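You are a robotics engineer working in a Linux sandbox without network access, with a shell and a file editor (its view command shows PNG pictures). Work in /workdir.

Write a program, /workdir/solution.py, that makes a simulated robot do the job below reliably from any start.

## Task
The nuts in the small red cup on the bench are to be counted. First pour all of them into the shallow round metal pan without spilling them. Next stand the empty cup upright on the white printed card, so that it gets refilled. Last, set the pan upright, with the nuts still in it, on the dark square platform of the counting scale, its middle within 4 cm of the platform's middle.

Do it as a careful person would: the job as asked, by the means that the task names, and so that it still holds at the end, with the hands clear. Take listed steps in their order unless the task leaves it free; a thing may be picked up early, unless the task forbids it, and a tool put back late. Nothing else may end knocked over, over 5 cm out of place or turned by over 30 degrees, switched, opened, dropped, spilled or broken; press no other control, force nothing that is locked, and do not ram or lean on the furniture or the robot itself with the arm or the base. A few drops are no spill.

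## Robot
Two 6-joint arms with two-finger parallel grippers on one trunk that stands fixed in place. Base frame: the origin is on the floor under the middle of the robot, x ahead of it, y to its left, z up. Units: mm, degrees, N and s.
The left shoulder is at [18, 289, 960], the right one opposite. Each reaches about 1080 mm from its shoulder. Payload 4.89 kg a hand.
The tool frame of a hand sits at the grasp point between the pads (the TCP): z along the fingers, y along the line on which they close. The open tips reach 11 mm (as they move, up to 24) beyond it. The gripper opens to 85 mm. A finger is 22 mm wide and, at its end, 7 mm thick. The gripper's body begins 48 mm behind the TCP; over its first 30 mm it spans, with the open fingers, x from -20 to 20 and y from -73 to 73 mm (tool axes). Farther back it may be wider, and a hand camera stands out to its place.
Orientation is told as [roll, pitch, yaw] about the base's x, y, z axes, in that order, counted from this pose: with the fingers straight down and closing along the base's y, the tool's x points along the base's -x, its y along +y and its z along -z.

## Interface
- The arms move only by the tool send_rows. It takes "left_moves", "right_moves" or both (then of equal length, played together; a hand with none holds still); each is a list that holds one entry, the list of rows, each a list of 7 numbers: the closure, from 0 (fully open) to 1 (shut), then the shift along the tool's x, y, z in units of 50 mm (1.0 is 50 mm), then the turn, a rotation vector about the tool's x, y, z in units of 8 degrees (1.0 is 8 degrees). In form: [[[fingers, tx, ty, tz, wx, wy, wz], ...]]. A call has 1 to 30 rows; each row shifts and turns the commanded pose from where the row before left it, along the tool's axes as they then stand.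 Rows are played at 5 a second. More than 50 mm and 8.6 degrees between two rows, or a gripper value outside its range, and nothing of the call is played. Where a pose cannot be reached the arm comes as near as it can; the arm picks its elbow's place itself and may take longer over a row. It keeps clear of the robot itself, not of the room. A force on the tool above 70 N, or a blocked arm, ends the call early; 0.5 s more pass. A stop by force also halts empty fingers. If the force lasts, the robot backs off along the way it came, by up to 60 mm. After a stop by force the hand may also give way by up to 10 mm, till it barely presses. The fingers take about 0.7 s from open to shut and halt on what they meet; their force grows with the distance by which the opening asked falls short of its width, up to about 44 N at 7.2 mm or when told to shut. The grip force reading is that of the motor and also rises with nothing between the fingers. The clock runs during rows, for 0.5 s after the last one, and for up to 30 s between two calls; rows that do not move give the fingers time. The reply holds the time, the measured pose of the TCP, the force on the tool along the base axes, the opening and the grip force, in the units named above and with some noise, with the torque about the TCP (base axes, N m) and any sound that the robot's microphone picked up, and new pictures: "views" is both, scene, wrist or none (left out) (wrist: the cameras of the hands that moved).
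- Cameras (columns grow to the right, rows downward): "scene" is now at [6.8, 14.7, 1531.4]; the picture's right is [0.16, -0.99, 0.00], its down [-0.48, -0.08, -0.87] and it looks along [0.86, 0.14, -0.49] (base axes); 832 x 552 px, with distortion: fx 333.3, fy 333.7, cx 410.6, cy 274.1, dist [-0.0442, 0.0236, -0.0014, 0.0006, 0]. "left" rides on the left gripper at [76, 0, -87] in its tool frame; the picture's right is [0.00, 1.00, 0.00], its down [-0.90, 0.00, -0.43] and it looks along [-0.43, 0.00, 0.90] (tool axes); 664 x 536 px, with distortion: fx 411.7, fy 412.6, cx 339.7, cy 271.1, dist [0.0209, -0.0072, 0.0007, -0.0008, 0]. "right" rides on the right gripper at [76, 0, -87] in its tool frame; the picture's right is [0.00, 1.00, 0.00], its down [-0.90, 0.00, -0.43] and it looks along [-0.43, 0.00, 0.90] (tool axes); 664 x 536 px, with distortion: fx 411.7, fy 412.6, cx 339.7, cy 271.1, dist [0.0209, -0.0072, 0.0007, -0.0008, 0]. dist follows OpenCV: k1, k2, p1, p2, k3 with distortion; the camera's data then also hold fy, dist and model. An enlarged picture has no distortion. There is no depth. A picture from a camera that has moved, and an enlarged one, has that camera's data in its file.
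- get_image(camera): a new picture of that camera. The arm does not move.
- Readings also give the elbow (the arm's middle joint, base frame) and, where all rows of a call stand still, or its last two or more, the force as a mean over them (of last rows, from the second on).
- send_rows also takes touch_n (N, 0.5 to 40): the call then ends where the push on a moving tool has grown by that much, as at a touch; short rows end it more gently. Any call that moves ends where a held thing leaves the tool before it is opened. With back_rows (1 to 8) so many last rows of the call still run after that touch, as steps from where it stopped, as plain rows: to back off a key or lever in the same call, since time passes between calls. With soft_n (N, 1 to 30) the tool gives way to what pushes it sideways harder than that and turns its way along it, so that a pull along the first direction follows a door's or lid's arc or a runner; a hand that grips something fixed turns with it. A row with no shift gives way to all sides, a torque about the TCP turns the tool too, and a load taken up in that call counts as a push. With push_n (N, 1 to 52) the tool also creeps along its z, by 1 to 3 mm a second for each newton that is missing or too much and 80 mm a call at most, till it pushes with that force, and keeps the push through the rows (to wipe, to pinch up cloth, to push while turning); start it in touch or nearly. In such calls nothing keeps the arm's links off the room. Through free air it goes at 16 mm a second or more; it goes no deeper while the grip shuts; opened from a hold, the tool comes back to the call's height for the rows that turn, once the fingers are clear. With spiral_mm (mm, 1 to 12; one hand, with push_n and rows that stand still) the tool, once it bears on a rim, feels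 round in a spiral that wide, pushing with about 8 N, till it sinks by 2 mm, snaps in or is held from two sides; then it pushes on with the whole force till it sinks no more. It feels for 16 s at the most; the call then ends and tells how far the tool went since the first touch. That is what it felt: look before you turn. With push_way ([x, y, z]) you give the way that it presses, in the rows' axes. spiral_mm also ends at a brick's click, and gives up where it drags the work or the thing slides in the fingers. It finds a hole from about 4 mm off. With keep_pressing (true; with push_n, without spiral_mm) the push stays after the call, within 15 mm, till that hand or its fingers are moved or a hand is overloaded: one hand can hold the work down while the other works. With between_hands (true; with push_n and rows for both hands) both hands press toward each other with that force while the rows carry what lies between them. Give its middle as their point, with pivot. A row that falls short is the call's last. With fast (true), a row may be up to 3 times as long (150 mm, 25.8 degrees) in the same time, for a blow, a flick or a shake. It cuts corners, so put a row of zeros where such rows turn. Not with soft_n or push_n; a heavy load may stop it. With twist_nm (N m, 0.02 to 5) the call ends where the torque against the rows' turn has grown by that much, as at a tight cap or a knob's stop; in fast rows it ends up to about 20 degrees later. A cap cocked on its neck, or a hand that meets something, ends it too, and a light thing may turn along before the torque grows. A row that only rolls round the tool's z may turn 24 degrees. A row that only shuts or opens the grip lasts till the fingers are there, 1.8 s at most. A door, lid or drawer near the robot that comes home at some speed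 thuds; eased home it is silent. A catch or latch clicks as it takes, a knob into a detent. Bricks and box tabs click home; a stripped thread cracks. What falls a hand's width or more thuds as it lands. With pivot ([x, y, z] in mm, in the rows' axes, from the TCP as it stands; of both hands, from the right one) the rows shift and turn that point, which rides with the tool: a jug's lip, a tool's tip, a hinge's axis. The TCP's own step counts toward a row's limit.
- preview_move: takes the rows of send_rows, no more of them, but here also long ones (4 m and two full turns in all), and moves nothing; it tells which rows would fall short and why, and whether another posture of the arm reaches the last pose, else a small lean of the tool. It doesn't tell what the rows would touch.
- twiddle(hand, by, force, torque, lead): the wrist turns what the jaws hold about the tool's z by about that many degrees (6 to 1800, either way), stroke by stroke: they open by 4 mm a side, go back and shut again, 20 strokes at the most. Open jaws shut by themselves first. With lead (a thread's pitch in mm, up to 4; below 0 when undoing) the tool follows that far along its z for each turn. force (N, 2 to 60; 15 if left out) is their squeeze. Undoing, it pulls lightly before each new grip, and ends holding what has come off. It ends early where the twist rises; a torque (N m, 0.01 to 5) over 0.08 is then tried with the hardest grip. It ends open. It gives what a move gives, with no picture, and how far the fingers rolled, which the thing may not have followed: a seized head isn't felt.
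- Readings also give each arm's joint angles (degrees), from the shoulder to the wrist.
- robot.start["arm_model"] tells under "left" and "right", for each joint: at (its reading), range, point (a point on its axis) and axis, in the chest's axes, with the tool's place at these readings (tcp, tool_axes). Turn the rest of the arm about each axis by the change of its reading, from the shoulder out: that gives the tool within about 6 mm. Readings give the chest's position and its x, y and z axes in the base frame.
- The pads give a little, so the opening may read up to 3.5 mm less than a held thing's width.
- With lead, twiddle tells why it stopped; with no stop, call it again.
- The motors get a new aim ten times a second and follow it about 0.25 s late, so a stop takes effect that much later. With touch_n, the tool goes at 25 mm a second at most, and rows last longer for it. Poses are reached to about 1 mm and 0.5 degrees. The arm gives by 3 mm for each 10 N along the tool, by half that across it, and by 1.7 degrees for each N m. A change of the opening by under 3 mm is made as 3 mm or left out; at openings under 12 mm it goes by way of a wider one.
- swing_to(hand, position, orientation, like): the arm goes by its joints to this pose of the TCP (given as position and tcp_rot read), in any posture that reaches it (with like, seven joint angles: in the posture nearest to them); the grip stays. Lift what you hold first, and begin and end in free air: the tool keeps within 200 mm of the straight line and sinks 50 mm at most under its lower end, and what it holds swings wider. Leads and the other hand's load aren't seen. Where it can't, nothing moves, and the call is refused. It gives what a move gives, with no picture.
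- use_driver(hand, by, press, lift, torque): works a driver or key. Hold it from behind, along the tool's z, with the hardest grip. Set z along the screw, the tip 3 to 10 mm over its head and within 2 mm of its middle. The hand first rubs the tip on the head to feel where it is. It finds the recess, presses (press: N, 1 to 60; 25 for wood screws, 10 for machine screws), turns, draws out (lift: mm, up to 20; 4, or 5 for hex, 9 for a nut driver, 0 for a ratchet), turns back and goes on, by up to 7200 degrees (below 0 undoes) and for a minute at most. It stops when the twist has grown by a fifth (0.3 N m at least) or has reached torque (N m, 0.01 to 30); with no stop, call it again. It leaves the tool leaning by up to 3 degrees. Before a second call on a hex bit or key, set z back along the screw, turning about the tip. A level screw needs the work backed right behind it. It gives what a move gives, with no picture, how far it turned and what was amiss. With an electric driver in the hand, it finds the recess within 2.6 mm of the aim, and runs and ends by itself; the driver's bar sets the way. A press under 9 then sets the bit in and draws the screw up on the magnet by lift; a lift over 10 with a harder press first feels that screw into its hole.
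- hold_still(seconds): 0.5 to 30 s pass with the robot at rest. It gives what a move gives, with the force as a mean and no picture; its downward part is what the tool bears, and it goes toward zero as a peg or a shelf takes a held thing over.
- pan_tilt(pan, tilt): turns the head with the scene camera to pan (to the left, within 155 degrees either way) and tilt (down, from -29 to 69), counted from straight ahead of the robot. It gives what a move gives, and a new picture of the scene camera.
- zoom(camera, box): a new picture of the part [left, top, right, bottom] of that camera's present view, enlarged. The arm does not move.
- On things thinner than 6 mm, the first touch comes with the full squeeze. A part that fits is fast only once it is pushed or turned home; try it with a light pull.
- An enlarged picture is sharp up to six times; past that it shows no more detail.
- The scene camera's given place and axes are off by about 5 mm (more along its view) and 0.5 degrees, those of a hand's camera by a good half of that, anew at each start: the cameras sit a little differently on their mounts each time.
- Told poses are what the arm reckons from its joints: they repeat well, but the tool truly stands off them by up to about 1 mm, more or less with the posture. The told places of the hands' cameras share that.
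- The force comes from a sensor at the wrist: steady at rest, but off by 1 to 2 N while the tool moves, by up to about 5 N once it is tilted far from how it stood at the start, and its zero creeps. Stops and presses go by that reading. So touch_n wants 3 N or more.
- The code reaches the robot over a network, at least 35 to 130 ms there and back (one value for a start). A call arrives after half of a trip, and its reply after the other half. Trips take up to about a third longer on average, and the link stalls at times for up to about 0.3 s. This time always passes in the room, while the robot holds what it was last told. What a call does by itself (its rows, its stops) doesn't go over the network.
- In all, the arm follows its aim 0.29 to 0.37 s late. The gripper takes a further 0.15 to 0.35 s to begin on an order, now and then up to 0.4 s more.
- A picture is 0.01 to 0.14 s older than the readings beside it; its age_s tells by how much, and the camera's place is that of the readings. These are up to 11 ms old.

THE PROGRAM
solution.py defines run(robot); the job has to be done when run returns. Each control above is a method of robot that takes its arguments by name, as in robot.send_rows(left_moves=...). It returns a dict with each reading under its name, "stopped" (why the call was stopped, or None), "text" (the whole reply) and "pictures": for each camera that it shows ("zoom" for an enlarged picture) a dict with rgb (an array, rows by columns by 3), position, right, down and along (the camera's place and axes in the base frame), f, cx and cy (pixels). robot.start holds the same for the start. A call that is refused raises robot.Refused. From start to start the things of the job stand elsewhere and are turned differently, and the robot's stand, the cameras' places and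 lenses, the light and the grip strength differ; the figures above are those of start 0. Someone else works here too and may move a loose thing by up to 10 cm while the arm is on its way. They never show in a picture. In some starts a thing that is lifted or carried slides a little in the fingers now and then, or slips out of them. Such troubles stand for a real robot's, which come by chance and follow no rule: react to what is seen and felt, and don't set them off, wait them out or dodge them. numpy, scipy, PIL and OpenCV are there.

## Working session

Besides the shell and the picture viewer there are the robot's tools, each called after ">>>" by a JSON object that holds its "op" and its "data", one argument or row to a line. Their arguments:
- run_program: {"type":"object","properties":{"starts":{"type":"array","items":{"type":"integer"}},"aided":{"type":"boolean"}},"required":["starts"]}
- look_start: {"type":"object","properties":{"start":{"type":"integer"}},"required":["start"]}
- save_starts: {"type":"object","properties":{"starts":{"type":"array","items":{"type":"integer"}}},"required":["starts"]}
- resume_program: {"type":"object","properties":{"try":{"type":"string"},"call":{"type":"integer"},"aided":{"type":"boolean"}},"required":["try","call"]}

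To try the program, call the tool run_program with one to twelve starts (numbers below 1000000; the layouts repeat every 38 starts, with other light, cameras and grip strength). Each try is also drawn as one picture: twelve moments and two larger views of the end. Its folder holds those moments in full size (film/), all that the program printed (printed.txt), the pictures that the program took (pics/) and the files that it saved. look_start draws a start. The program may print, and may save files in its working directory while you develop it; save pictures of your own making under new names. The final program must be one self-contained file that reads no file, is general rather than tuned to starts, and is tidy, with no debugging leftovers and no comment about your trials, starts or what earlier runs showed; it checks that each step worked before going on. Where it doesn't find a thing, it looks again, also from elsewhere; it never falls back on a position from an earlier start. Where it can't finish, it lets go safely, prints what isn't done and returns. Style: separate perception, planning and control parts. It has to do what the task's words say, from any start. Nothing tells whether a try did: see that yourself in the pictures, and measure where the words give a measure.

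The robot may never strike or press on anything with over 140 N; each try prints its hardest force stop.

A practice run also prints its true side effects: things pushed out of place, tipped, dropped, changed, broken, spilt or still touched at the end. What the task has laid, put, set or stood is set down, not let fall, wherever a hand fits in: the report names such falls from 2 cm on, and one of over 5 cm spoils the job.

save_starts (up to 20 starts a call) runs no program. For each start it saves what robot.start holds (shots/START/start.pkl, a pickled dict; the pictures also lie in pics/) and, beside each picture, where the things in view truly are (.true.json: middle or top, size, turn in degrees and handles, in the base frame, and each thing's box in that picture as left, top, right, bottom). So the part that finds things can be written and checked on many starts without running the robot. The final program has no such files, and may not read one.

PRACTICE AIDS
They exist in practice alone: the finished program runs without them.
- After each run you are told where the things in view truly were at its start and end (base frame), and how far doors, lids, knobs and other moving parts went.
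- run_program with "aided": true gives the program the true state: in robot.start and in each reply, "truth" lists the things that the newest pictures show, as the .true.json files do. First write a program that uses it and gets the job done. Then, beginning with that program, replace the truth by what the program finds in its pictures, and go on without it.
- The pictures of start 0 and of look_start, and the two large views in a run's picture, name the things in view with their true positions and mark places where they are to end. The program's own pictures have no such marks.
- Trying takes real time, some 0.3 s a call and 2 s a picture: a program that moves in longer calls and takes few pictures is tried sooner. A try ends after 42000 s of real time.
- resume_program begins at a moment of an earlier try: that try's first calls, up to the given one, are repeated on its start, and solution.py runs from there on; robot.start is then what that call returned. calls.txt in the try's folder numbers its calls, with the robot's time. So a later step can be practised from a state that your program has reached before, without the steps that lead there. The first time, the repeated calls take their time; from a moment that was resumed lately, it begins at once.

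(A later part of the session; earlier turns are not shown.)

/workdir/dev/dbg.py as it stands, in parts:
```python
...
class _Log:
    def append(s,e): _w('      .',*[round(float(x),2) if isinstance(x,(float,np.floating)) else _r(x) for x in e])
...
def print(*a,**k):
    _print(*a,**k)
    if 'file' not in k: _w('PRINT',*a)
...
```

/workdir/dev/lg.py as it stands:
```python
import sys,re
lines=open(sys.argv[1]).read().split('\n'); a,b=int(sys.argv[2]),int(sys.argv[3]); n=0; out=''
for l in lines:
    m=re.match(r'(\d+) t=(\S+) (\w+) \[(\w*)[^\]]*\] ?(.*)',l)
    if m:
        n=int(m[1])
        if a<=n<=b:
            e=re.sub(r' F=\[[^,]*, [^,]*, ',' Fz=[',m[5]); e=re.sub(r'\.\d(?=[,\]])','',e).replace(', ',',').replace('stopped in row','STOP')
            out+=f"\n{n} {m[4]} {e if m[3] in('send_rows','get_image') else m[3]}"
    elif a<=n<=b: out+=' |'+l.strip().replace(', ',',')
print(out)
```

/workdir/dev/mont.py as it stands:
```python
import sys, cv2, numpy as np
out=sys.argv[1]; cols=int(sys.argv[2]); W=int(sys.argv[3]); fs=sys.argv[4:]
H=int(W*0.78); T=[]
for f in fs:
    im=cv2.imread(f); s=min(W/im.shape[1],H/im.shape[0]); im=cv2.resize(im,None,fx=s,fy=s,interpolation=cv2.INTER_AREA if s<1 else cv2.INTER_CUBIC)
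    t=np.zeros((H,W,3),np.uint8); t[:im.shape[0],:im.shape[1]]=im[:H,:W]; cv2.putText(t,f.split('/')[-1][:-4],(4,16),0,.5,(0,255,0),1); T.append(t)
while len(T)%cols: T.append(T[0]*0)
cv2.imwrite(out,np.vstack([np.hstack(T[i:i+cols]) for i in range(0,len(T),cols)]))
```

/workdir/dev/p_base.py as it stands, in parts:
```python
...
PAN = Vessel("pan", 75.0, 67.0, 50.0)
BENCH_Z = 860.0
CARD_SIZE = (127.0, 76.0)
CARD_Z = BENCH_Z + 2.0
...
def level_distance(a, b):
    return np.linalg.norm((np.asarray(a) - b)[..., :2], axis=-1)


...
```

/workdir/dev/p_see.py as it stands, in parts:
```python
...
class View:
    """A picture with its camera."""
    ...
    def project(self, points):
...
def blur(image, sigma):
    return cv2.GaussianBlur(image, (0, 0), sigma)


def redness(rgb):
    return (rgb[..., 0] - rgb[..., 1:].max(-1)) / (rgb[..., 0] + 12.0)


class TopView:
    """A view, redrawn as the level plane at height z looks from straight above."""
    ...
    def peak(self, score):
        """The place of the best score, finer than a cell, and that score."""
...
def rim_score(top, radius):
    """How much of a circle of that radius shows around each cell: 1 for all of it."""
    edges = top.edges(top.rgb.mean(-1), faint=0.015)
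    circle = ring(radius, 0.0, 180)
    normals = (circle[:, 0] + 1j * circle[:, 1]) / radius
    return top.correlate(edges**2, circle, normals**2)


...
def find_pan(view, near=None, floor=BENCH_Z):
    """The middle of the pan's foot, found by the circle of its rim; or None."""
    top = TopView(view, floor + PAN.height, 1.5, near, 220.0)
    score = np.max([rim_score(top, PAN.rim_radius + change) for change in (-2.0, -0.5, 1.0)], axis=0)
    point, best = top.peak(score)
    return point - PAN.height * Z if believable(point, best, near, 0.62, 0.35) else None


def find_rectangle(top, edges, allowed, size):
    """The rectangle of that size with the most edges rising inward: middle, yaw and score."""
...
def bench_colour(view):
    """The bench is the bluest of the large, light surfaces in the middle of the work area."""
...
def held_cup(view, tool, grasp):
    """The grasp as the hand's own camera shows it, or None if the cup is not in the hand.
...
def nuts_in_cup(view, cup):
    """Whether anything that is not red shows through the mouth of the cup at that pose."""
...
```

View /workdir/dev/m.png

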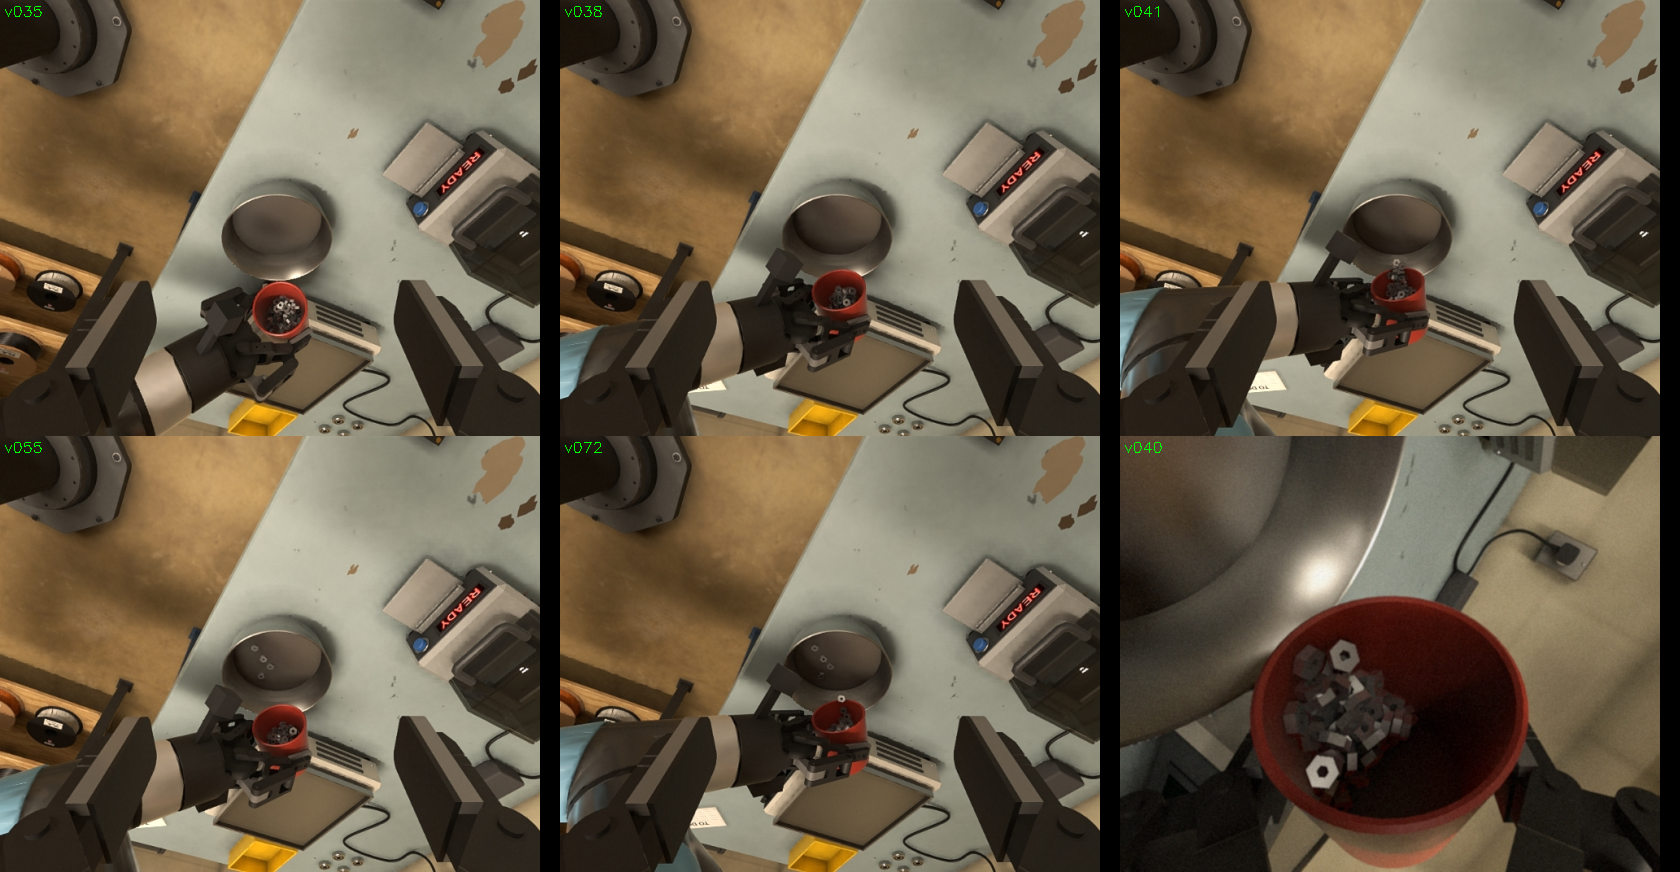

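```bash
cd /workdir && cat > dev/off.py <<'EOF'
import pickle, cv2, numpy as np, glob, sys, os
class _L(list):
    pass
LOG=_L()
for f in ('p_base','p_see','p_plan','p_ctrl','p_task'):
    exec(open(f'/workdir/dev/{f}.py').read())
N={'cup':'nut cup','pan':'soil pan','card':'test card','platform':'counting scale pan top'}
def load(run,n):
    d=pickle.load(open(f'/workdir/runs/{run}/v{n:03d}.pkl','rb'))
    p=dict(d['pic']); p['rgb']=cv2.imread(f'/workdir/runs/{run}/v{n:03d}.jpg')[...,::-1]
    return View(p),d
def true(d,name):
    t=d['truth'].get(N[name]); return None if t is None else np.array(t.get('centre',t.get('top')),float)
def draw(view,pts,img=None,col=(0,255,0)):
    if img is None: img=np.ascontiguousarray(view.rgb[...,::-1]).astype(np.uint8)
    for p in view.project(pts): cv2.circle(img,(int(round(p[0])),int(round(p[1]))),1,col,-1)
    return img
EOF
cat > /tmp/t.py <<'EOF'
exec(open('/workdir/dev/off.py').read())
for n in (35,38,41,55,72,89,106):
    v,d=load('008_start1',n); t=true(d,'pan')
    top = TopView(v, BENCH_Z + PAN.height, 1.5, t, 220.0)
    score = np.max([rim_score(top, PAN.rim_radius + change) for change in (-2.0, -0.5, 1.0)], axis=0)
    p,b=top.peak(score); near=level_distance(top.points,t)<8
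    print(n,(p-t).round(1),round(b,2),top.peak(score*near)[1], find_pan(v,d['seen']['pan']), d['seen']['pan'])
EOF
python3 /tmp/t.py; python3 dev/lg.py runs/008_start1/log.txt 236 460 | cut -c1-175 | grep -v -E "pan_is_still|tip_cup" | sed -n 1,400p | awk 'NR>=18' | head -190
```

```text
35 [ 1.4 -1.4 25. ] 0.84 0.8401889801025391 [711.23247655 198.55722979 860.        ] [711.40104069 198.03197876 860.        ]
38 [ 1.3 -1.9 25. ] 0.69 0.6873992681503296 [711.10382511 197.51765881 860.        ] [711.40104069 198.03197876 860.        ]
41 [-1.5 27.4 25. ] 0.59 0.5567101240158081 None [711.40104069 198.03197876 860.        ]
55 [ 1.8 -1.3 25. ] 0.65 0.6534863114356995 [705.37519388 221.4896775  860.        ] [711.2647462  198.73885307 860.        ]
72 [ 0.1 -1.5 25. ] 0.55 0.5536354780197144 None [711.46721257 198.79992298 860.        ]
89 [-3.7 27.6 25. ] 0.59 0.4915972054004669 None [711.43013664 198.93527944 860.        ]
106 [-3.9 27.9 25. ] 0.53 0.5048477649688721 None [710.86552308 198.04921085 860.        ]
266 see_cup_in_hand right |. held 0.85 |inhand cup grasp [-4.8,0.2,42.0] tilt 89.4 err [3.4,-0.0,-0.5] true tilt 90
269 see_cup_in_hand right |. held 0.82 |inhand cup grasp [-4.6,-0.1,42.2] tilt 100.0 err [3.7,-0.7,0.2] true tilt 101
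272 watch left |. 0.62 0.85 |spot pan [710.8,197.9,860.0] err [0.8,-2.1]
273 travel right n=2 p=[749,143,982] w=65.6 Fz=[-1]  inhand=[-2,-0,3] tilt=1
274 see_cup_in_hand right |. held 0.85 |inhand cup grasp [-5.3,-0.7,40.9] tilt 0.7 err [0.5,3.3,-0.6] true tilt 1
277 see_cup_in_hand right |. held 0.9 |inhand cup grasp [-5.1,-0.0,41.7] tilt 39.9 err [1.7,1.3,-1.6] true tilt 41
280 see_cup_in_hand right |. held 0.87 |inhand cup grasp [-6.0,-0.5,40.2] tilt 68.7 err [2.5,-0.2,-1.5] true tilt 68
283 see_cup_in_hand right |. held 0.85 |inhand cup grasp [-6.2,0.1,40.4] tilt 88.9 err [3.4,-0.3,-0.3] true tilt 88
286 see_cup_in_hand right |. held 0.87 |inhand cup grasp [-6.0,0.0,40.6] tilt 98.9 err [3.4,-0.4,-0.8] true tilt 98
289 see_cup_in_hand right |. held 0.79 |inhand cup grasp [-7.0,0.0,39.5] tilt 107.5 err [3.1,-1.1,0.4] true tilt 107
291 see_cup_in_hand right |. held 0.92 |inhand cup grasp [-7.4,-0.2,39.4] tilt 118.0 err [3.3,-1.2,1.0] true tilt 118
293 see_cup_in_hand right |. held 0.94 |inhand cup grasp [-7.5,0.1,39.8] tilt 127.2 err [3.8,-1.5,1.7] true tilt 127
295 see_cup_in_hand right |. held 0.81 |inhand cup grasp [-7.6,-0.1,39.7] tilt 137.9 err [3.7,-1.5,1.6] true tilt 137
297 see_cup_in_hand right |. held 0.85 |inhand cup grasp [-7.9,-0.1,40.0] tilt 137.6 err [4.4,-0.5,1.6] true tilt 137 |. nuts 0
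299 see_cup_in_hand right |. held 0.9 |inhand cup grasp [-8.0,-0.7,38.1] tilt 5.1 err [0.7,3.2,-1.1] true tilt 4 |. nuts 0
300 travel right n=29 p=[651,-346,932] w=64.8 Fz=[1]  inhand=[9,0,-3] tilt=2
301 see_cup_in_hand right |. held 0.88 |inhand cup grasp [-5.6,0.5,30.0] tilt 2.0 err [2.1,-1.3,-1.4] true tilt 2
302 travel left n=14 p=[557,-173,1197] w=85.2 Fz=[0] 
303 watch left |. 0.8 0.5 |spot card None
304 travel right n=11 p=[555,-442,1132] w=64.8 Fz=[0]  inhand=[9,-0,-3] tilt=3
305 travel left n=4 p=[493,-232,1195] w=85.2 Fz=[0] 
306 watch left |. 0.8 0.99 |spot card [659.3,-345.0,862.0] err [2.3,-1.0]
307 watch left |. 0.8 0.99 |spot card [659.4,-345.1,862.0] err [2.4,-1.1]
308 stand_cup_on_card left |. cup 0.0
309 travel left n=17 p=[428,428,1249] w=85.2 Fz=[-0] 
310 travel right n=12 p=[653,-343,925] w=64.8 Fz=[1]  inhand=[8,0,-2] tilt=0
311 see_cup_in_hand right |. held 0.92 |inhand cup grasp [-5.7,-0.2,30.4] tilt 0.4 err [3.0,-0.3,-1.6] true tilt 0
312 travel left n=16 p=[558,-171,1194] w=85.2 Fz=[1] 
313 watch left |. 0.8 0.52 |spot card None
314 travel right n=12 p=[557,-442,1133] w=64.3 Fz=[0]  inhand=[11,-0,-4] tilt=4
315 travel left n=6 p=[471,-276,1197] w=85.2 Fz=[0] 
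316 watch left |. 0.8 0.99 |spot card [659.4,-345.1,862.0] err [2.4,-1.1]
317 travel left n=3 p=[494,-230,1195] w=85.2 Fz=[0] 
318 watch left |. 0.8 0.99 |spot card [659.1,-345.3,862.0] err [2.1,-1.3]
319 stand_cup_on_card left |. cup 0.0
320 travel left n=17 p=[429,430,1249] w=85.2 Fz=[0] 
321 travel right n=12 p=[653,-344,926] w=64.3 Fz=[1]  inhand=[11,-0,-4] tilt=1
322 see_cup_in_hand right |. held 0.88 |inhand cup grasp [-4.8,0.6,27.8] tilt 1.0 err [2.1,-1.2,-0.8] true tilt 1
323 travel left n=16 p=[559,-171,1197] w=85.2 Fz=[0] 
324 watch left |. 0.8 0.51 |spot card None
325 travel right n=12 p=[557,-442,1133] w=64.3 Fz=[0]  inhand=[11,0,-4] tilt=4
326 travel left n=6 p=[470,-276,1196] w=85.2 Fz=[0] 
327 watch left |. 0.8 0.99 |spot card [659.3,-345.3,862.0] err [2.3,-1.3]
328 travel left n=3 p=[494,-230,1196] w=85.2 Fz=[0] 
329 watch left |. 0.8 0.99 |spot card [659.1,-345.0,862.0] err [2.1,-1.0]
330 stand_cup_on_card left |. cup 0.0
331 travel left n=17 p=[428,429,1253] w=85.2 Fz=[0] 
332 travel right n=12 p=[654,-342,924] w=64.3 Fz=[1]  inhand=[10,0,-5] tilt=0
333 see_cup_in_hand right |. held 0.92 |inhand cup grasp [-5.3,0.3,28.0] tilt 0.2 err [2.2,-0.8,-1.5] true tilt 0
334 travel left n=16 p=[560,-169,1198] w=85.2 Fz=[0] 
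335 watch left |. 0.8 0.53 |spot card None
336 travel right n=12 p=[556,-442,1132] w=64.0 Fz=[0]  inhand=[16,-0,-8] tilt=8
337 travel left n=6 p=[470,-277,1196] w=85.2 Fz=[0] 
338 watch left |. 0.8 0.99 |spot card [659.2,-345.2,862.0] err [2.2,-1.2]
339 travel left n=3 p=[494,-229,1196] w=85.2 Fz=[1] 
340 watch left |. 0.8 0.99 |spot card [658.8,-344.6,862.0] err [1.8,-0.6]
341 stand_cup_on_card left |. cup 0.0
342 travel left n=17 p=[428,429,1249] w=85.2 Fz=[0] 
343 travel right n=12 p=[653,-342,923] w=64.0 Fz=[1]  inhand=[16,-0,-8] tilt=4
344 see_cup_in_hand right |. held 0.76 |inhand cup grasp [-5.8,0.2,22.4] tilt 4.8 err [2.1,-0.8,-1.7] true tilt 4
345 travel left n=16 p=[560,-170,1200] w=85.2 Fz=[0] 
346 watch left |. 0.8 0.54 |spot card None
347 travel right n=12 p=[556,-441,1133] w=64.0 Fz=[1]  inhand=[15,0,-8] tilt=8
348 travel left n=6 p=[470,-276,1195] w=85.2 Fz=[0] 
349 watch left |. 0.8 0.99 |spot card [659.2,-345.4,862.0] err [2.2,-1.4]
350 travel left n=3 p=[495,-230,1197] w=85.2 Fz=[0] 
351 watch left |. 0.8 0.99 |spot card [659.1,-345.0,862.0] err [2.1,-1.0]
352 stand_cup_on_card left |. cup 0.0
353 travel left n=17 p=[427,428,1251] w=85.2 Fz=[-0] 
354 travel right n=12 p=[653,-342,918] w=64.0 Fz=[0]  inhand=[15,1,-8] tilt=1
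355 see_cup_in_hand right |. held 0.84 |inhand cup grasp [-6.1,0.3,22.3] tilt 0.2 err [1.9,-0.2,-1.6] true tilt 1 |PRINT Trying to stand the cup on the card: the card does not
356 see_cup_in_hand right |. held 0.84 |inhand cup grasp [-6.1,0.4,22.3] tilt 0.3 err [1.9,-0.4,-1.6] true tilt 1
357 travel right n=1 p=[659,-339,915] w=64.0 Fz=[1]  inhand=[16,1,-8] tilt=1
358 see_cup_in_hand right |. held 0.86 |inhand cup grasp [-5.9,0.3,22.2] tilt 0.0 err [2.7,-0.1,-2.0] true tilt 1
359 release_cup right n=1 p=[659,-337,917] w=64.0 Fz=[0]  inhand=[16,1,-8] tilt=1
360 release_cup right n=30 p=[659,-338,883] w=64.0 Fz=[1] STOP 24 (right hand): the force on the tool changed by as much as was asked; the commanded pose now  inhand=[15,0,-8]
361 see_cup_in_hand right |. held 0.86 |inhand cup grasp [-5.5,0.4,22.2] tilt 0.4 err [2.6,-0.7,-1.2] true tilt 1
362 release_cup right n=1 p=[659,-338,883] w=85.2 Fz=[1] 
363 release_cup right n=15 p=[575,-323,987] w=85.2 Fz=[0] 
364 withdraw right n=1 p=[575,-323,987] w=85.2 Fz=[0] 
365 withdraw right n=11 p=[536,-316,1079] w=85.2 Fz=[1] 
366 travel left n=16 p=[563,-165,1195] w=85.2 Fz=[0] 
367 watch left |. cup 0.77 0.9 |spot cup [664.6,-342.4,860.0] err [2.6,-3.4]
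368 travel left n=16 p=[430,430,1248] w=85.2 Fz=[-0] 
369 take_cup right n=1 p=[536,-316,1079] w=85.2 Fz=[1] 
370 travel right n=3 p=[564,-315,981] w=85.2 Fz=[2] 
371 take_cup right |. cup 0.81 0.95 |spot cup [667.7,-338.5,860.0] err [5.7,0.5]
372 take_cup right n=9 p=[623,-326,919] w=85.2 Fz=[1] 
373 take_cup right |. cup 0.9 0.6 |spot cup [668.0,-338.7,860.0] err [6.0,0.3]
374 take_cup right n=5 p=[663,-337,899] w=85.2 Fz=[2] 
375 take_cup right |. held 0.89
376 take_cup right n=1 p=[663,-337,899] w=66.4 Fz=[2]  inhand=[0,0,-0] tilt=0
377 take_cup right |. held 0.85
378 take_cup right n=4 p=[662,-338,934] w=66.4 Fz=[1]  inhand=[-1,-0,1] tilt=1
379 see_cup_in_hand right |. held 0.82 |inhand cup grasp [-4.6,-0.3,40.9] tilt 0.9 err [4.2,-1.0,-2.2] true tilt 1
380 travel right n=1 p=[655,-343,936] w=66.4 Fz=[1]  inhand=[-1,-0,-0] tilt=1
381 see_cup_in_hand right |. held 0.76 |inhand cup grasp [-4.7,0.2,41.2] tilt 0.4 err [4.9,-1.7,-3.0] true tilt 1
382 travel left n=16 p=[557,-172,1195] w=85.2 Fz=[0] 
383 watch left |. 0.8 0.46 |spot card None
384 travel right n=11 p=[555,-440,1134] w=66.4 Fz=[0]  inhand=[-1,0,1] tilt=5
385 travel left n=6 p=[471,-277,1197] w=85.2 Fz=[-0] 
386 watch left |. 0.8 0.99 |spot card [660.7,-344.4,862.0] err [2.7,-1.4]
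387 travel left n=3 p=[495,-229,1195] w=85.2 Fz=[1] 
388 watch left |. 0.8 0.99 |spot card [659.8,-343.8,862.0] err [1.8,-0.8]
389 stand_cup_on_card left |. cup 0.0
390 travel left n=17 p=[429,429,1251] w=85.2 Fz=[-0] 
391 travel right n=11 p=[656,-342,937] w=65.6 Fz=[1]  inhand=[0,-0,-0] tilt=1
392 see_cup_in_hand right |. held 0.68 |inhand cup grasp [-5.0,-0.1,39.7] tilt 0.3 err [5.0,-1.4,-2.7] true tilt 1
393 travel left n=16 p=[559,-168,1199] w=85.2 Fz=[0] 
394 watch left |. 0.8 0.46 |spot card None
395 travel right n=11 p=[555,-441,1133] w=65.6 Fz=[0]  inhand=[0,-0,-0] tilt=5
396 travel left n=6 p=[471,-274,1197] w=85.2 Fz=[0] 
397 watch left |. 0.8 0.99 |spot card [660.6,-343.8,862.0] err [2.6,-0.8]
398 travel left n=3 p=[496,-229,1195] w=85.2 Fz=[1] 
399 watch left |. 0.8 0.99 |spot card [660.5,-344.2,862.0] err [2.5,-1.2]
400 stand_cup_on_card left |. cup 0.0
401 travel left n=17 p=[429,430,1250] w=85.2 Fz=[-0] 
402 travel right n=11 p=[656,-343,936] w=65.6 Fz=[1]  inhand=[1,0,-0] tilt=1
403 see_cup_in_hand right |. held 0.76 |inhand cup grasp [-5.4,0.0,39.8] tilt 0.6 err [5.3,-1.3,-3.0] true tilt 1
404 travel left n=16 p=[559,-171,1195] w=85.2 Fz=[0] 
405 watch left |. 0.8 0.48 |spot card None
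406 travel right n=11 p=[556,-440,1132] w=65.2 Fz=[1]  inhand=[4,-0,-3] tilt=1
407 travel left n=6 p=[471,-275,1197] w=85.2 Fz=[1] 
408 watch left |. 0.8 0.99 |spot card [660.0,-344.3,862.0] err [2.0,-1.3]
409 travel left n=3 p=[495,-229,1195] w=85.2 Fz=[0] 
410 watch left |. 0.8 0.99 |spot card [660.4,-344.0,862.0] err [2.4,-1.0]
411 stand_cup_on_card left |. cup 0.0
412 travel left n=17 p=[431,429,1252] w=85.2 Fz=[0] 
413 travel right n=11 p=[654,-343,935] w=65.2 Fz=[2]  inhand=[4,-0,-3] tilt=3
414 see_cup_in_hand right |. held 0.89 |inhand cup grasp [-4.3,0.1,35.4] tilt 2.4 err [4.9,-1.7,-2.5] true tilt 3
415 travel left n=16 p=[561,-168,1197] w=85.2 Fz=[0] 
416 watch left |. 0.8 0.52 |spot card [662.0,-342.7,862.0] err [4.0,0.3]
417 stand_cup_on_card left |. cup 0.66 0.69
418 release_cup right n=1 p=[660,-338,932] w=65.2 Fz=[1]  inhand=[4,0,-3] tilt=1
419 release_cup right n=30 p=[660,-337,895] w=65.2 Fz=[2] STOP 26 (right hand): the force on the tool changed by as much as was asked; the commanded pose now  inhand=[4,0,-3] 
420 see_cup_in_hand right |. held 1.0 |inhand cup grasp [-4.0,0.1,35.1] tilt 0.6 err [4.7,-1.1,-2.5] true tilt 1
421 release_cup right n=1 p=[660,-338,895] w=84.8 Fz=[2] 
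422 release_cup right n=14 p=[566,-312,981] w=84.8 Fz=[1] 
423 stand_cup_on_card right |. cup 0.82 0.95 |spot cup [665.9,-337.7,860.0] err [5.9,0.3] |. 0.8 0.6 |spot card [661.2,-340.9,862.0] err [3.2,2.1] |. oncard [5.7,0.4]
424 travel right n=6 p=[555,-441,1132] w=84.8 Fz=[1] 
425 travel left n=9 p=[740,124,1266] w=85.2 Fz=[0] 
426 watch left |. 0.7 0.93 |spot platform [868.9,-28.1,932.0] err [-1.1,1.9]
427 travel left n=8 p=[610,369,1195] w=85.2 Fz=[0] 
428 watch left |. 0.62 0.84 |spot pan [711.1,198.4,860.0] err [1.1,-1.6]
429 take_pan left n=1 p=[609,369,1195] w=30.4 Fz=[0] 
430 travel left n=16 p=[647,251,972] w=30.4 Fz=[0] 
431 take_pan left |. 0.62 0.73 |spot pan [713.6,199.3,860.0] err [3.6,-0.7]
432 take_pan left n=3 p=[652,250,946] w=30.4 Fz=[1] 
433 take_pan left n=9 p=[658,245,903] w=30.4 Fz=[0] 
434 take_pan left n=1 p=[658,245,902] w=2.8 Fz=[1]  inhand=[3,-67,29] tilt=0
435 take_pan left |. heldpan 0.32 [-5.0,2.1,0.8,0.0,0.6]
436 take_pan left n=4 p=[658,244,937] w=2.8 Fz=[-2]  inhand=[4,-66,29] tilt=1
437 see_pan_in_hand left |. heldpan 0.32 [-0.5,0.3,0.0,-0.6,0.4] |inhand pan grasp [70.0,-0.1,37.7] tilt 0.8 err [-0.1,0.5,4.5] true tilt 0
438 travel left n=19 p=[786,65,1012] w=0.0 Fz=[0] STOP 16 (left hand): the held thing left the tool; the commanded pose is now the measured one inhand=[-6,-34,54] tilt=0 |PRIN
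439 see_pan_in_hand left |. heldpan 0.19 [-9.8,0.3,-7.2,-2.5,-1.8]
440 travel right n=1 p=[555,-441,1132] w=84.8 Fz=[0] 
441 travel left n=15 p=[740,124,1266] w=0.0 Fz=[0]  inhand=[-61,11,316] tilt=0
442 watch left |. 0.62 0.8
443 watch left |. 0.7 0.57 |spot platform None
444 travel right n=1 p=[556,-441,1132] w=84.8 Fz=[1] 
445 travel left n=5 p=[680,41,1266] w=0.0 Fz=[0]  inhand=[-78,50,320] tilt=0
446 watch left |. 0.7 0.6 |spot platform None
447 travel left n=12 p=[428,428,1250] w=0.0 Fz=[0]  inhand=[-390,-385,290] tilt=0
448 search pan_tilt
449 search zoom |. 0.7 0.59 |spot platform None
450 search pan_tilt
451 search zoom |. 0.7 0.61 |spot platform None
452 search pan_tilt
453 search zoom |. 0.7 0.58 |spot platform None
454 travel left n=5 p=[566,400,1194] w=0.0 Fz=[0]  inhand=[-355,-181,294] tilt=0
455 watch left |. 0.7 0.48 |spot platform None
456 travel left n=7 p=[565,151,1195] w=0.0 Fz=[0]  inhand=[-231,34,276] tilt=0
457 watch left |. 0.7 0.54 |spot platform None
458 travel left n=7 p=[566,-99,1194] w=0.0 Fz=[0]  inhand=[-107,250,253] tilt=0
459 watch left |. 0.7 0.64 |spot platform None
460 travel left n=4 p=[499,-211,1214] w=0.0 Fz=[1]  inhand=[-77,381,284] tilt=0
```

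```bash
cd /workdir && python3 dev/mont.py dev/m.png 3 560 runs/008_start1/v{431,435,437,439,442,449}.jpg; ls runs/008_start1/film; sed -n 434,440p runs/008_start1/calls.txt | cut -c1-400; grep -A3 "^43[6-9] " runs/008_start1/log.txt | cut -c1-400
```

```text
00_0s.png
01_39s.png
02_76s.png
03_134s.png
04_193s.png
05_277s.png
06_393s.png
07_547s.png
08_637s.png
09_690s.png
10_718s.png
11_732s.png
434 613.1 s send_rows
435 613.2 s get_image
436 615.6 s send_rows
437 615.7 s get_image
438 620.1 s send_rows
439 620.1 s get_image
440 621.8 s send_rows
436 t=615.6 send_rows [take_pan < carry_pan < set_pan_on_scale] left n=4 p=[658.5, 244.8, 937.1] w=2.8 F=[0.7, -0.2, -2.7]  inhand=[4.0, -66.0, 29.0] tilt=1
437 t=None get_image [see_pan_in_hand < take_pan < carry_pan < set_pan_on_scale] left
      . heldpan 0.32 [-0.5, 0.3, 0.0, -0.6, 0.4]
   inhand pan grasp [70.0, -0.1, 37.7] tilt 0.8 err [-0.1, 0.5, 4.5] true tilt 0
438 t=620.1 send_rows [travel < carry_pan < set_pan_on_scale] left n=19 p=[786.0, 65.6, 1012.9] w=0.0 F=[1.0, -0.1, 0.9] stopped in row 16 (left hand): the held thing left the tool; the commanded pose is now the measured one inhand=[-6.0, -34.0, 54.0] tilt=0
PRINT Trying to set the pan on the scale: the left hand was stopped in row 16 (left hand): the held thing left the tool; the commanded pose is now the measured one.
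439 t=None get_image [see_pan_in_hand < put_pan_back < free_hands] left
      . heldpan 0.19 [-9.8, 0.3, -7.2, -2.5, -1.8]
440 t=621.8 send_rows [travel < set_pan_on_scale] right n=1 p=[555.9, -441.5, 1132.5] w=84.8 F=[-1.9, -2.9, 0.8] 
441 t=625.5 send_rows [travel < watch < pan_is_on_platform < set_pan_on_scale] left n=15 p=[740.6, 124.4, 1266.2] w=0.0 F=[0.3, -0.7, 0.4]  inhand=[-61.0, 11.0, 316.0] tilt=0
```

View /workdir/dev/m.png

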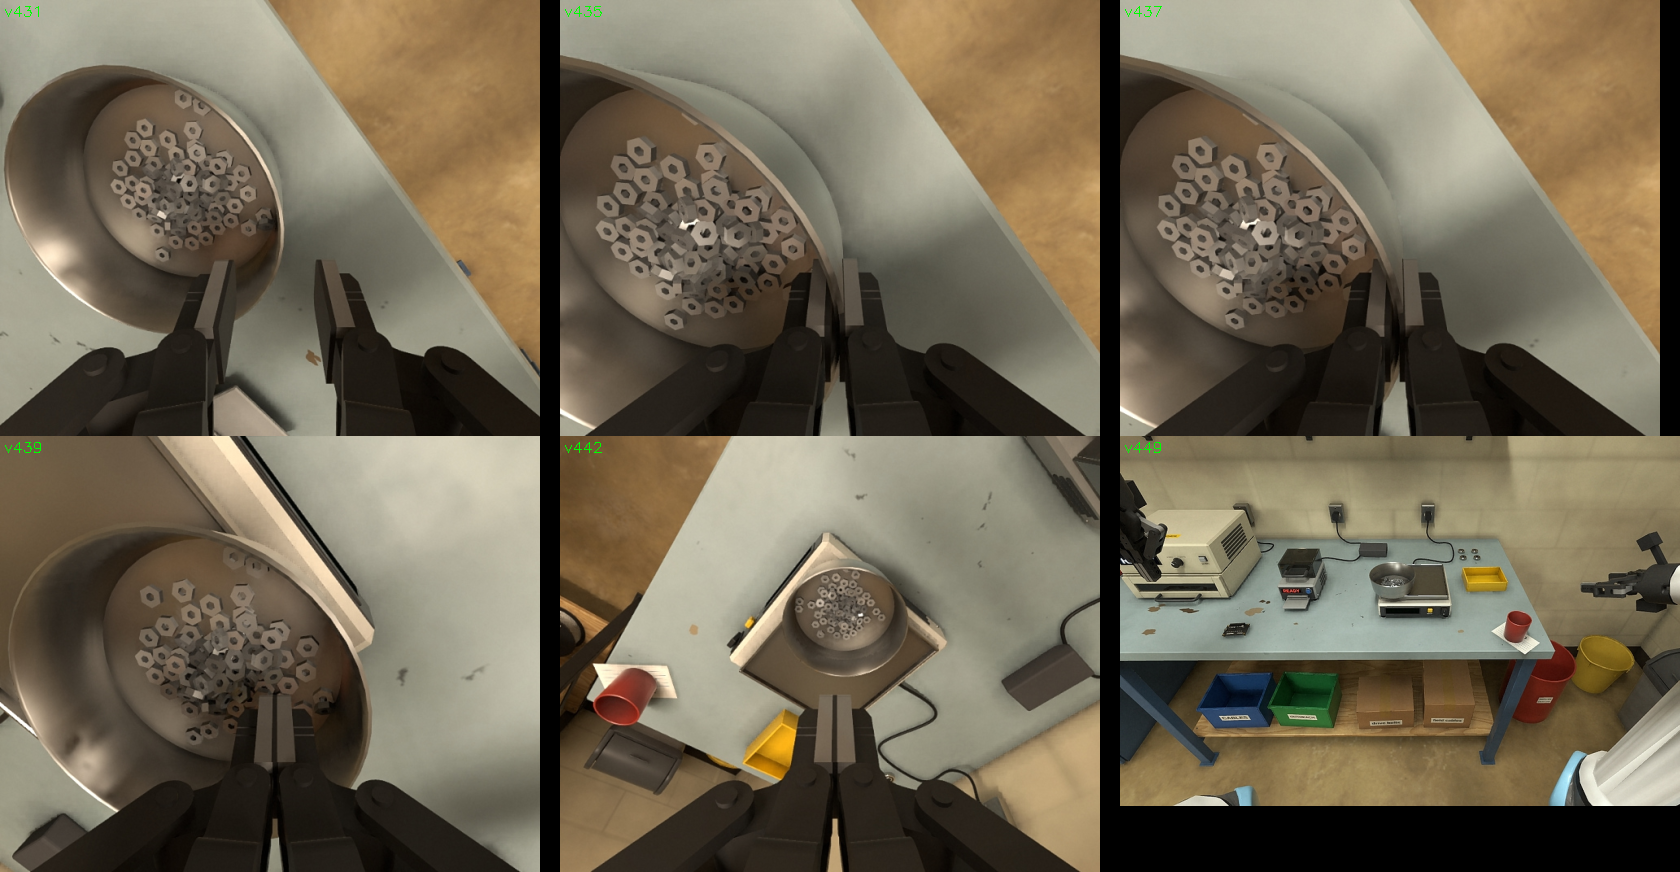

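```bash
cd /workdir && cat > /tmp/t.py <<'EOF'
exec(open('/workdir/dev/off.py').read())
def maps(v,t,floor=BENCH_Z):
    top = TopView(v, floor + PAN.height, 1.5, t, 220.0)
    rim = np.max([rim_score(top, PAN.rim_radius + change) for change in (-2.0, -0.5, 1.0)], axis=0)
    low = TopView(v, floor + 1, 1.5, t, 220.0)
    foot = np.max([rim_score(low, PAN.foot_radius + change) for change in (-2.5,-1.0, 0.5)], axis=0)
    return top,rim,ndimage.maximum_filter(foot,3)
for n in (4,9,35,38,41,55,72,89,106,270,428,431):
    v,d=load('008_start1',n); t=true(d,'pan')
    top,rim,foot=maps(v,t)
    near=level_distance(top.points,t)<(10 if d['cam']!='zoom' else 30)
    out=[]
    for w in (0,0.25,0.4):
        s=(1-w)*rim+w*foot; out.append((round(top.peak(s*near)[1],2),round(top.peak(s*~near)[1],2)))
    print(n,d['cam'],out,'foot',round(top.peak(foot*near)[1],2))
for n in (303,313,383,416,423):
    v,d=load('008_start1',n); t=true(d,'card')
    top = TopView(v, CARD_Z, 2.0, t, 220.0)
    edges = top.edges(top.rgb[..., ::2].mean(-1), faint=0.02)
    white = top.rgb[..., 0] > 1.15 * bench_colour(v)[0]
    white &= redness(top.rgb) < 0.2
    allowed = cv2.blur(np.float32(white & top.seen), (55, 55)) > 0.08
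    near=level_distance(top.points,t)<12
    for m in (allowed,allowed&near,near):
        p,y,b=find_rectangle(top,edges,m,CARD_SIZE); print(n,(p-t).round(0),y,round(b,2),end=' | ')
    print()
for n in (266,269,289,291,293,295,297,299):
    v,d=load('008_start1',n); LOG.clear(); tool=d['tool']['right']; g=held_cup(v,tool,d['grasp']['right']); nuts_in_cup(v,tool@np.linalg.inv(g)); print(n,LOG)
EOF
python3 /tmp/t.py; python3 dev/mont.py dev/m.png 3 480 runs/008_start1/v{303,383,423,289,291,293}.jpg
```

```text
4 zoom [(0.85, 0.6), (0.82, 0.48), (0.81, 0.42)] foot 0.75
9 left [(0.84, 0.67), (0.81, 0.57), (0.79, 0.56)] foot 0.72
35 left [(0.84, 0.65), (0.79, 0.58), (0.75, 0.58)] foot 0.69
38 left [(0.69, 0.62), (0.69, 0.61), (0.7, 0.6)] foot 0.73
41 left [(0.56, 0.59), (0.6, 0.54), (0.62, 0.51)] foot 0.74
55 left [(0.65, 0.65), (0.67, 0.6), (0.67, 0.59)] foot 0.73
72 left [(0.55, 0.55), (0.59, 0.5), (0.62, 0.47)] foot 0.73
89 left [(0.49, 0.59), (0.55, 0.53), (0.59, 0.49)] foot 0.74
106 left [(0.5, 0.53), (0.56, 0.48), (0.59, 0.46)] foot 0.74
270 left [(0.51, 0.56), (0.56, 0.52), (0.59, 0.5)] foot 0.71
428 left [(0.84, 0.65), (0.8, 0.56), (0.78, 0.54)] foot 0.72
431 left [(0.75, 0.48), (0.74, 0.53), (0.74, 0.56)] foot 0.75
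303 [-84. -52.   1.] 28.0 0.51 | 303 [4. 0. 1.] 39.0 0.43 | 303 [4. 0. 1.] 39.0 0.43 | 
313 [-80. -46.   1.] 19.0 0.53 | 313 [ 1. -1.  1.] 37.0 0.41 | 313 [ 1. -1.  1.] 37.0 0.41 | 
383 [-98. -74.   1.] 175.0 0.48 | 383 [4. 0. 1.] 38.0 0.47 | 383 [4. 0. 1.] 38.0 0.47 | 
416 [4. 0. 1.] 39.0 0.53 | 416 [4. 0. 1.] 39.0 0.53 | 416 [4. 0. 1.] 39.0 0.53 | 
423 [3. 2. 1.] 38.0 0.6 | 423 [3. 2. 1.] 38.0 0.6 | 423 [3. 2. 1.] 38.0 0.6 | 
266 [('held', np.float64(0.8387096774193549)), ('nuts', 8640)]
269 [('held', np.float64(0.8225806451612904)), ('nuts', 10663)]
289 [('held', np.float64(0.7903225806451613)), ('nuts', 13041)]
291 [('held', np.float64(0.9193548387096774)), ('nuts', 0)]
293 [('held', np.float64(0.9193548387096774)), ('nuts', 0)]
295 [('held', np.float64(0.9032258064516129)), ('nuts', 0)]
297 [('held', np.float64(0.9193548387096774)), ('nuts', 0)]
299 [('held', np.float64(0.8548387096774194)), ('nuts', 0)]
```

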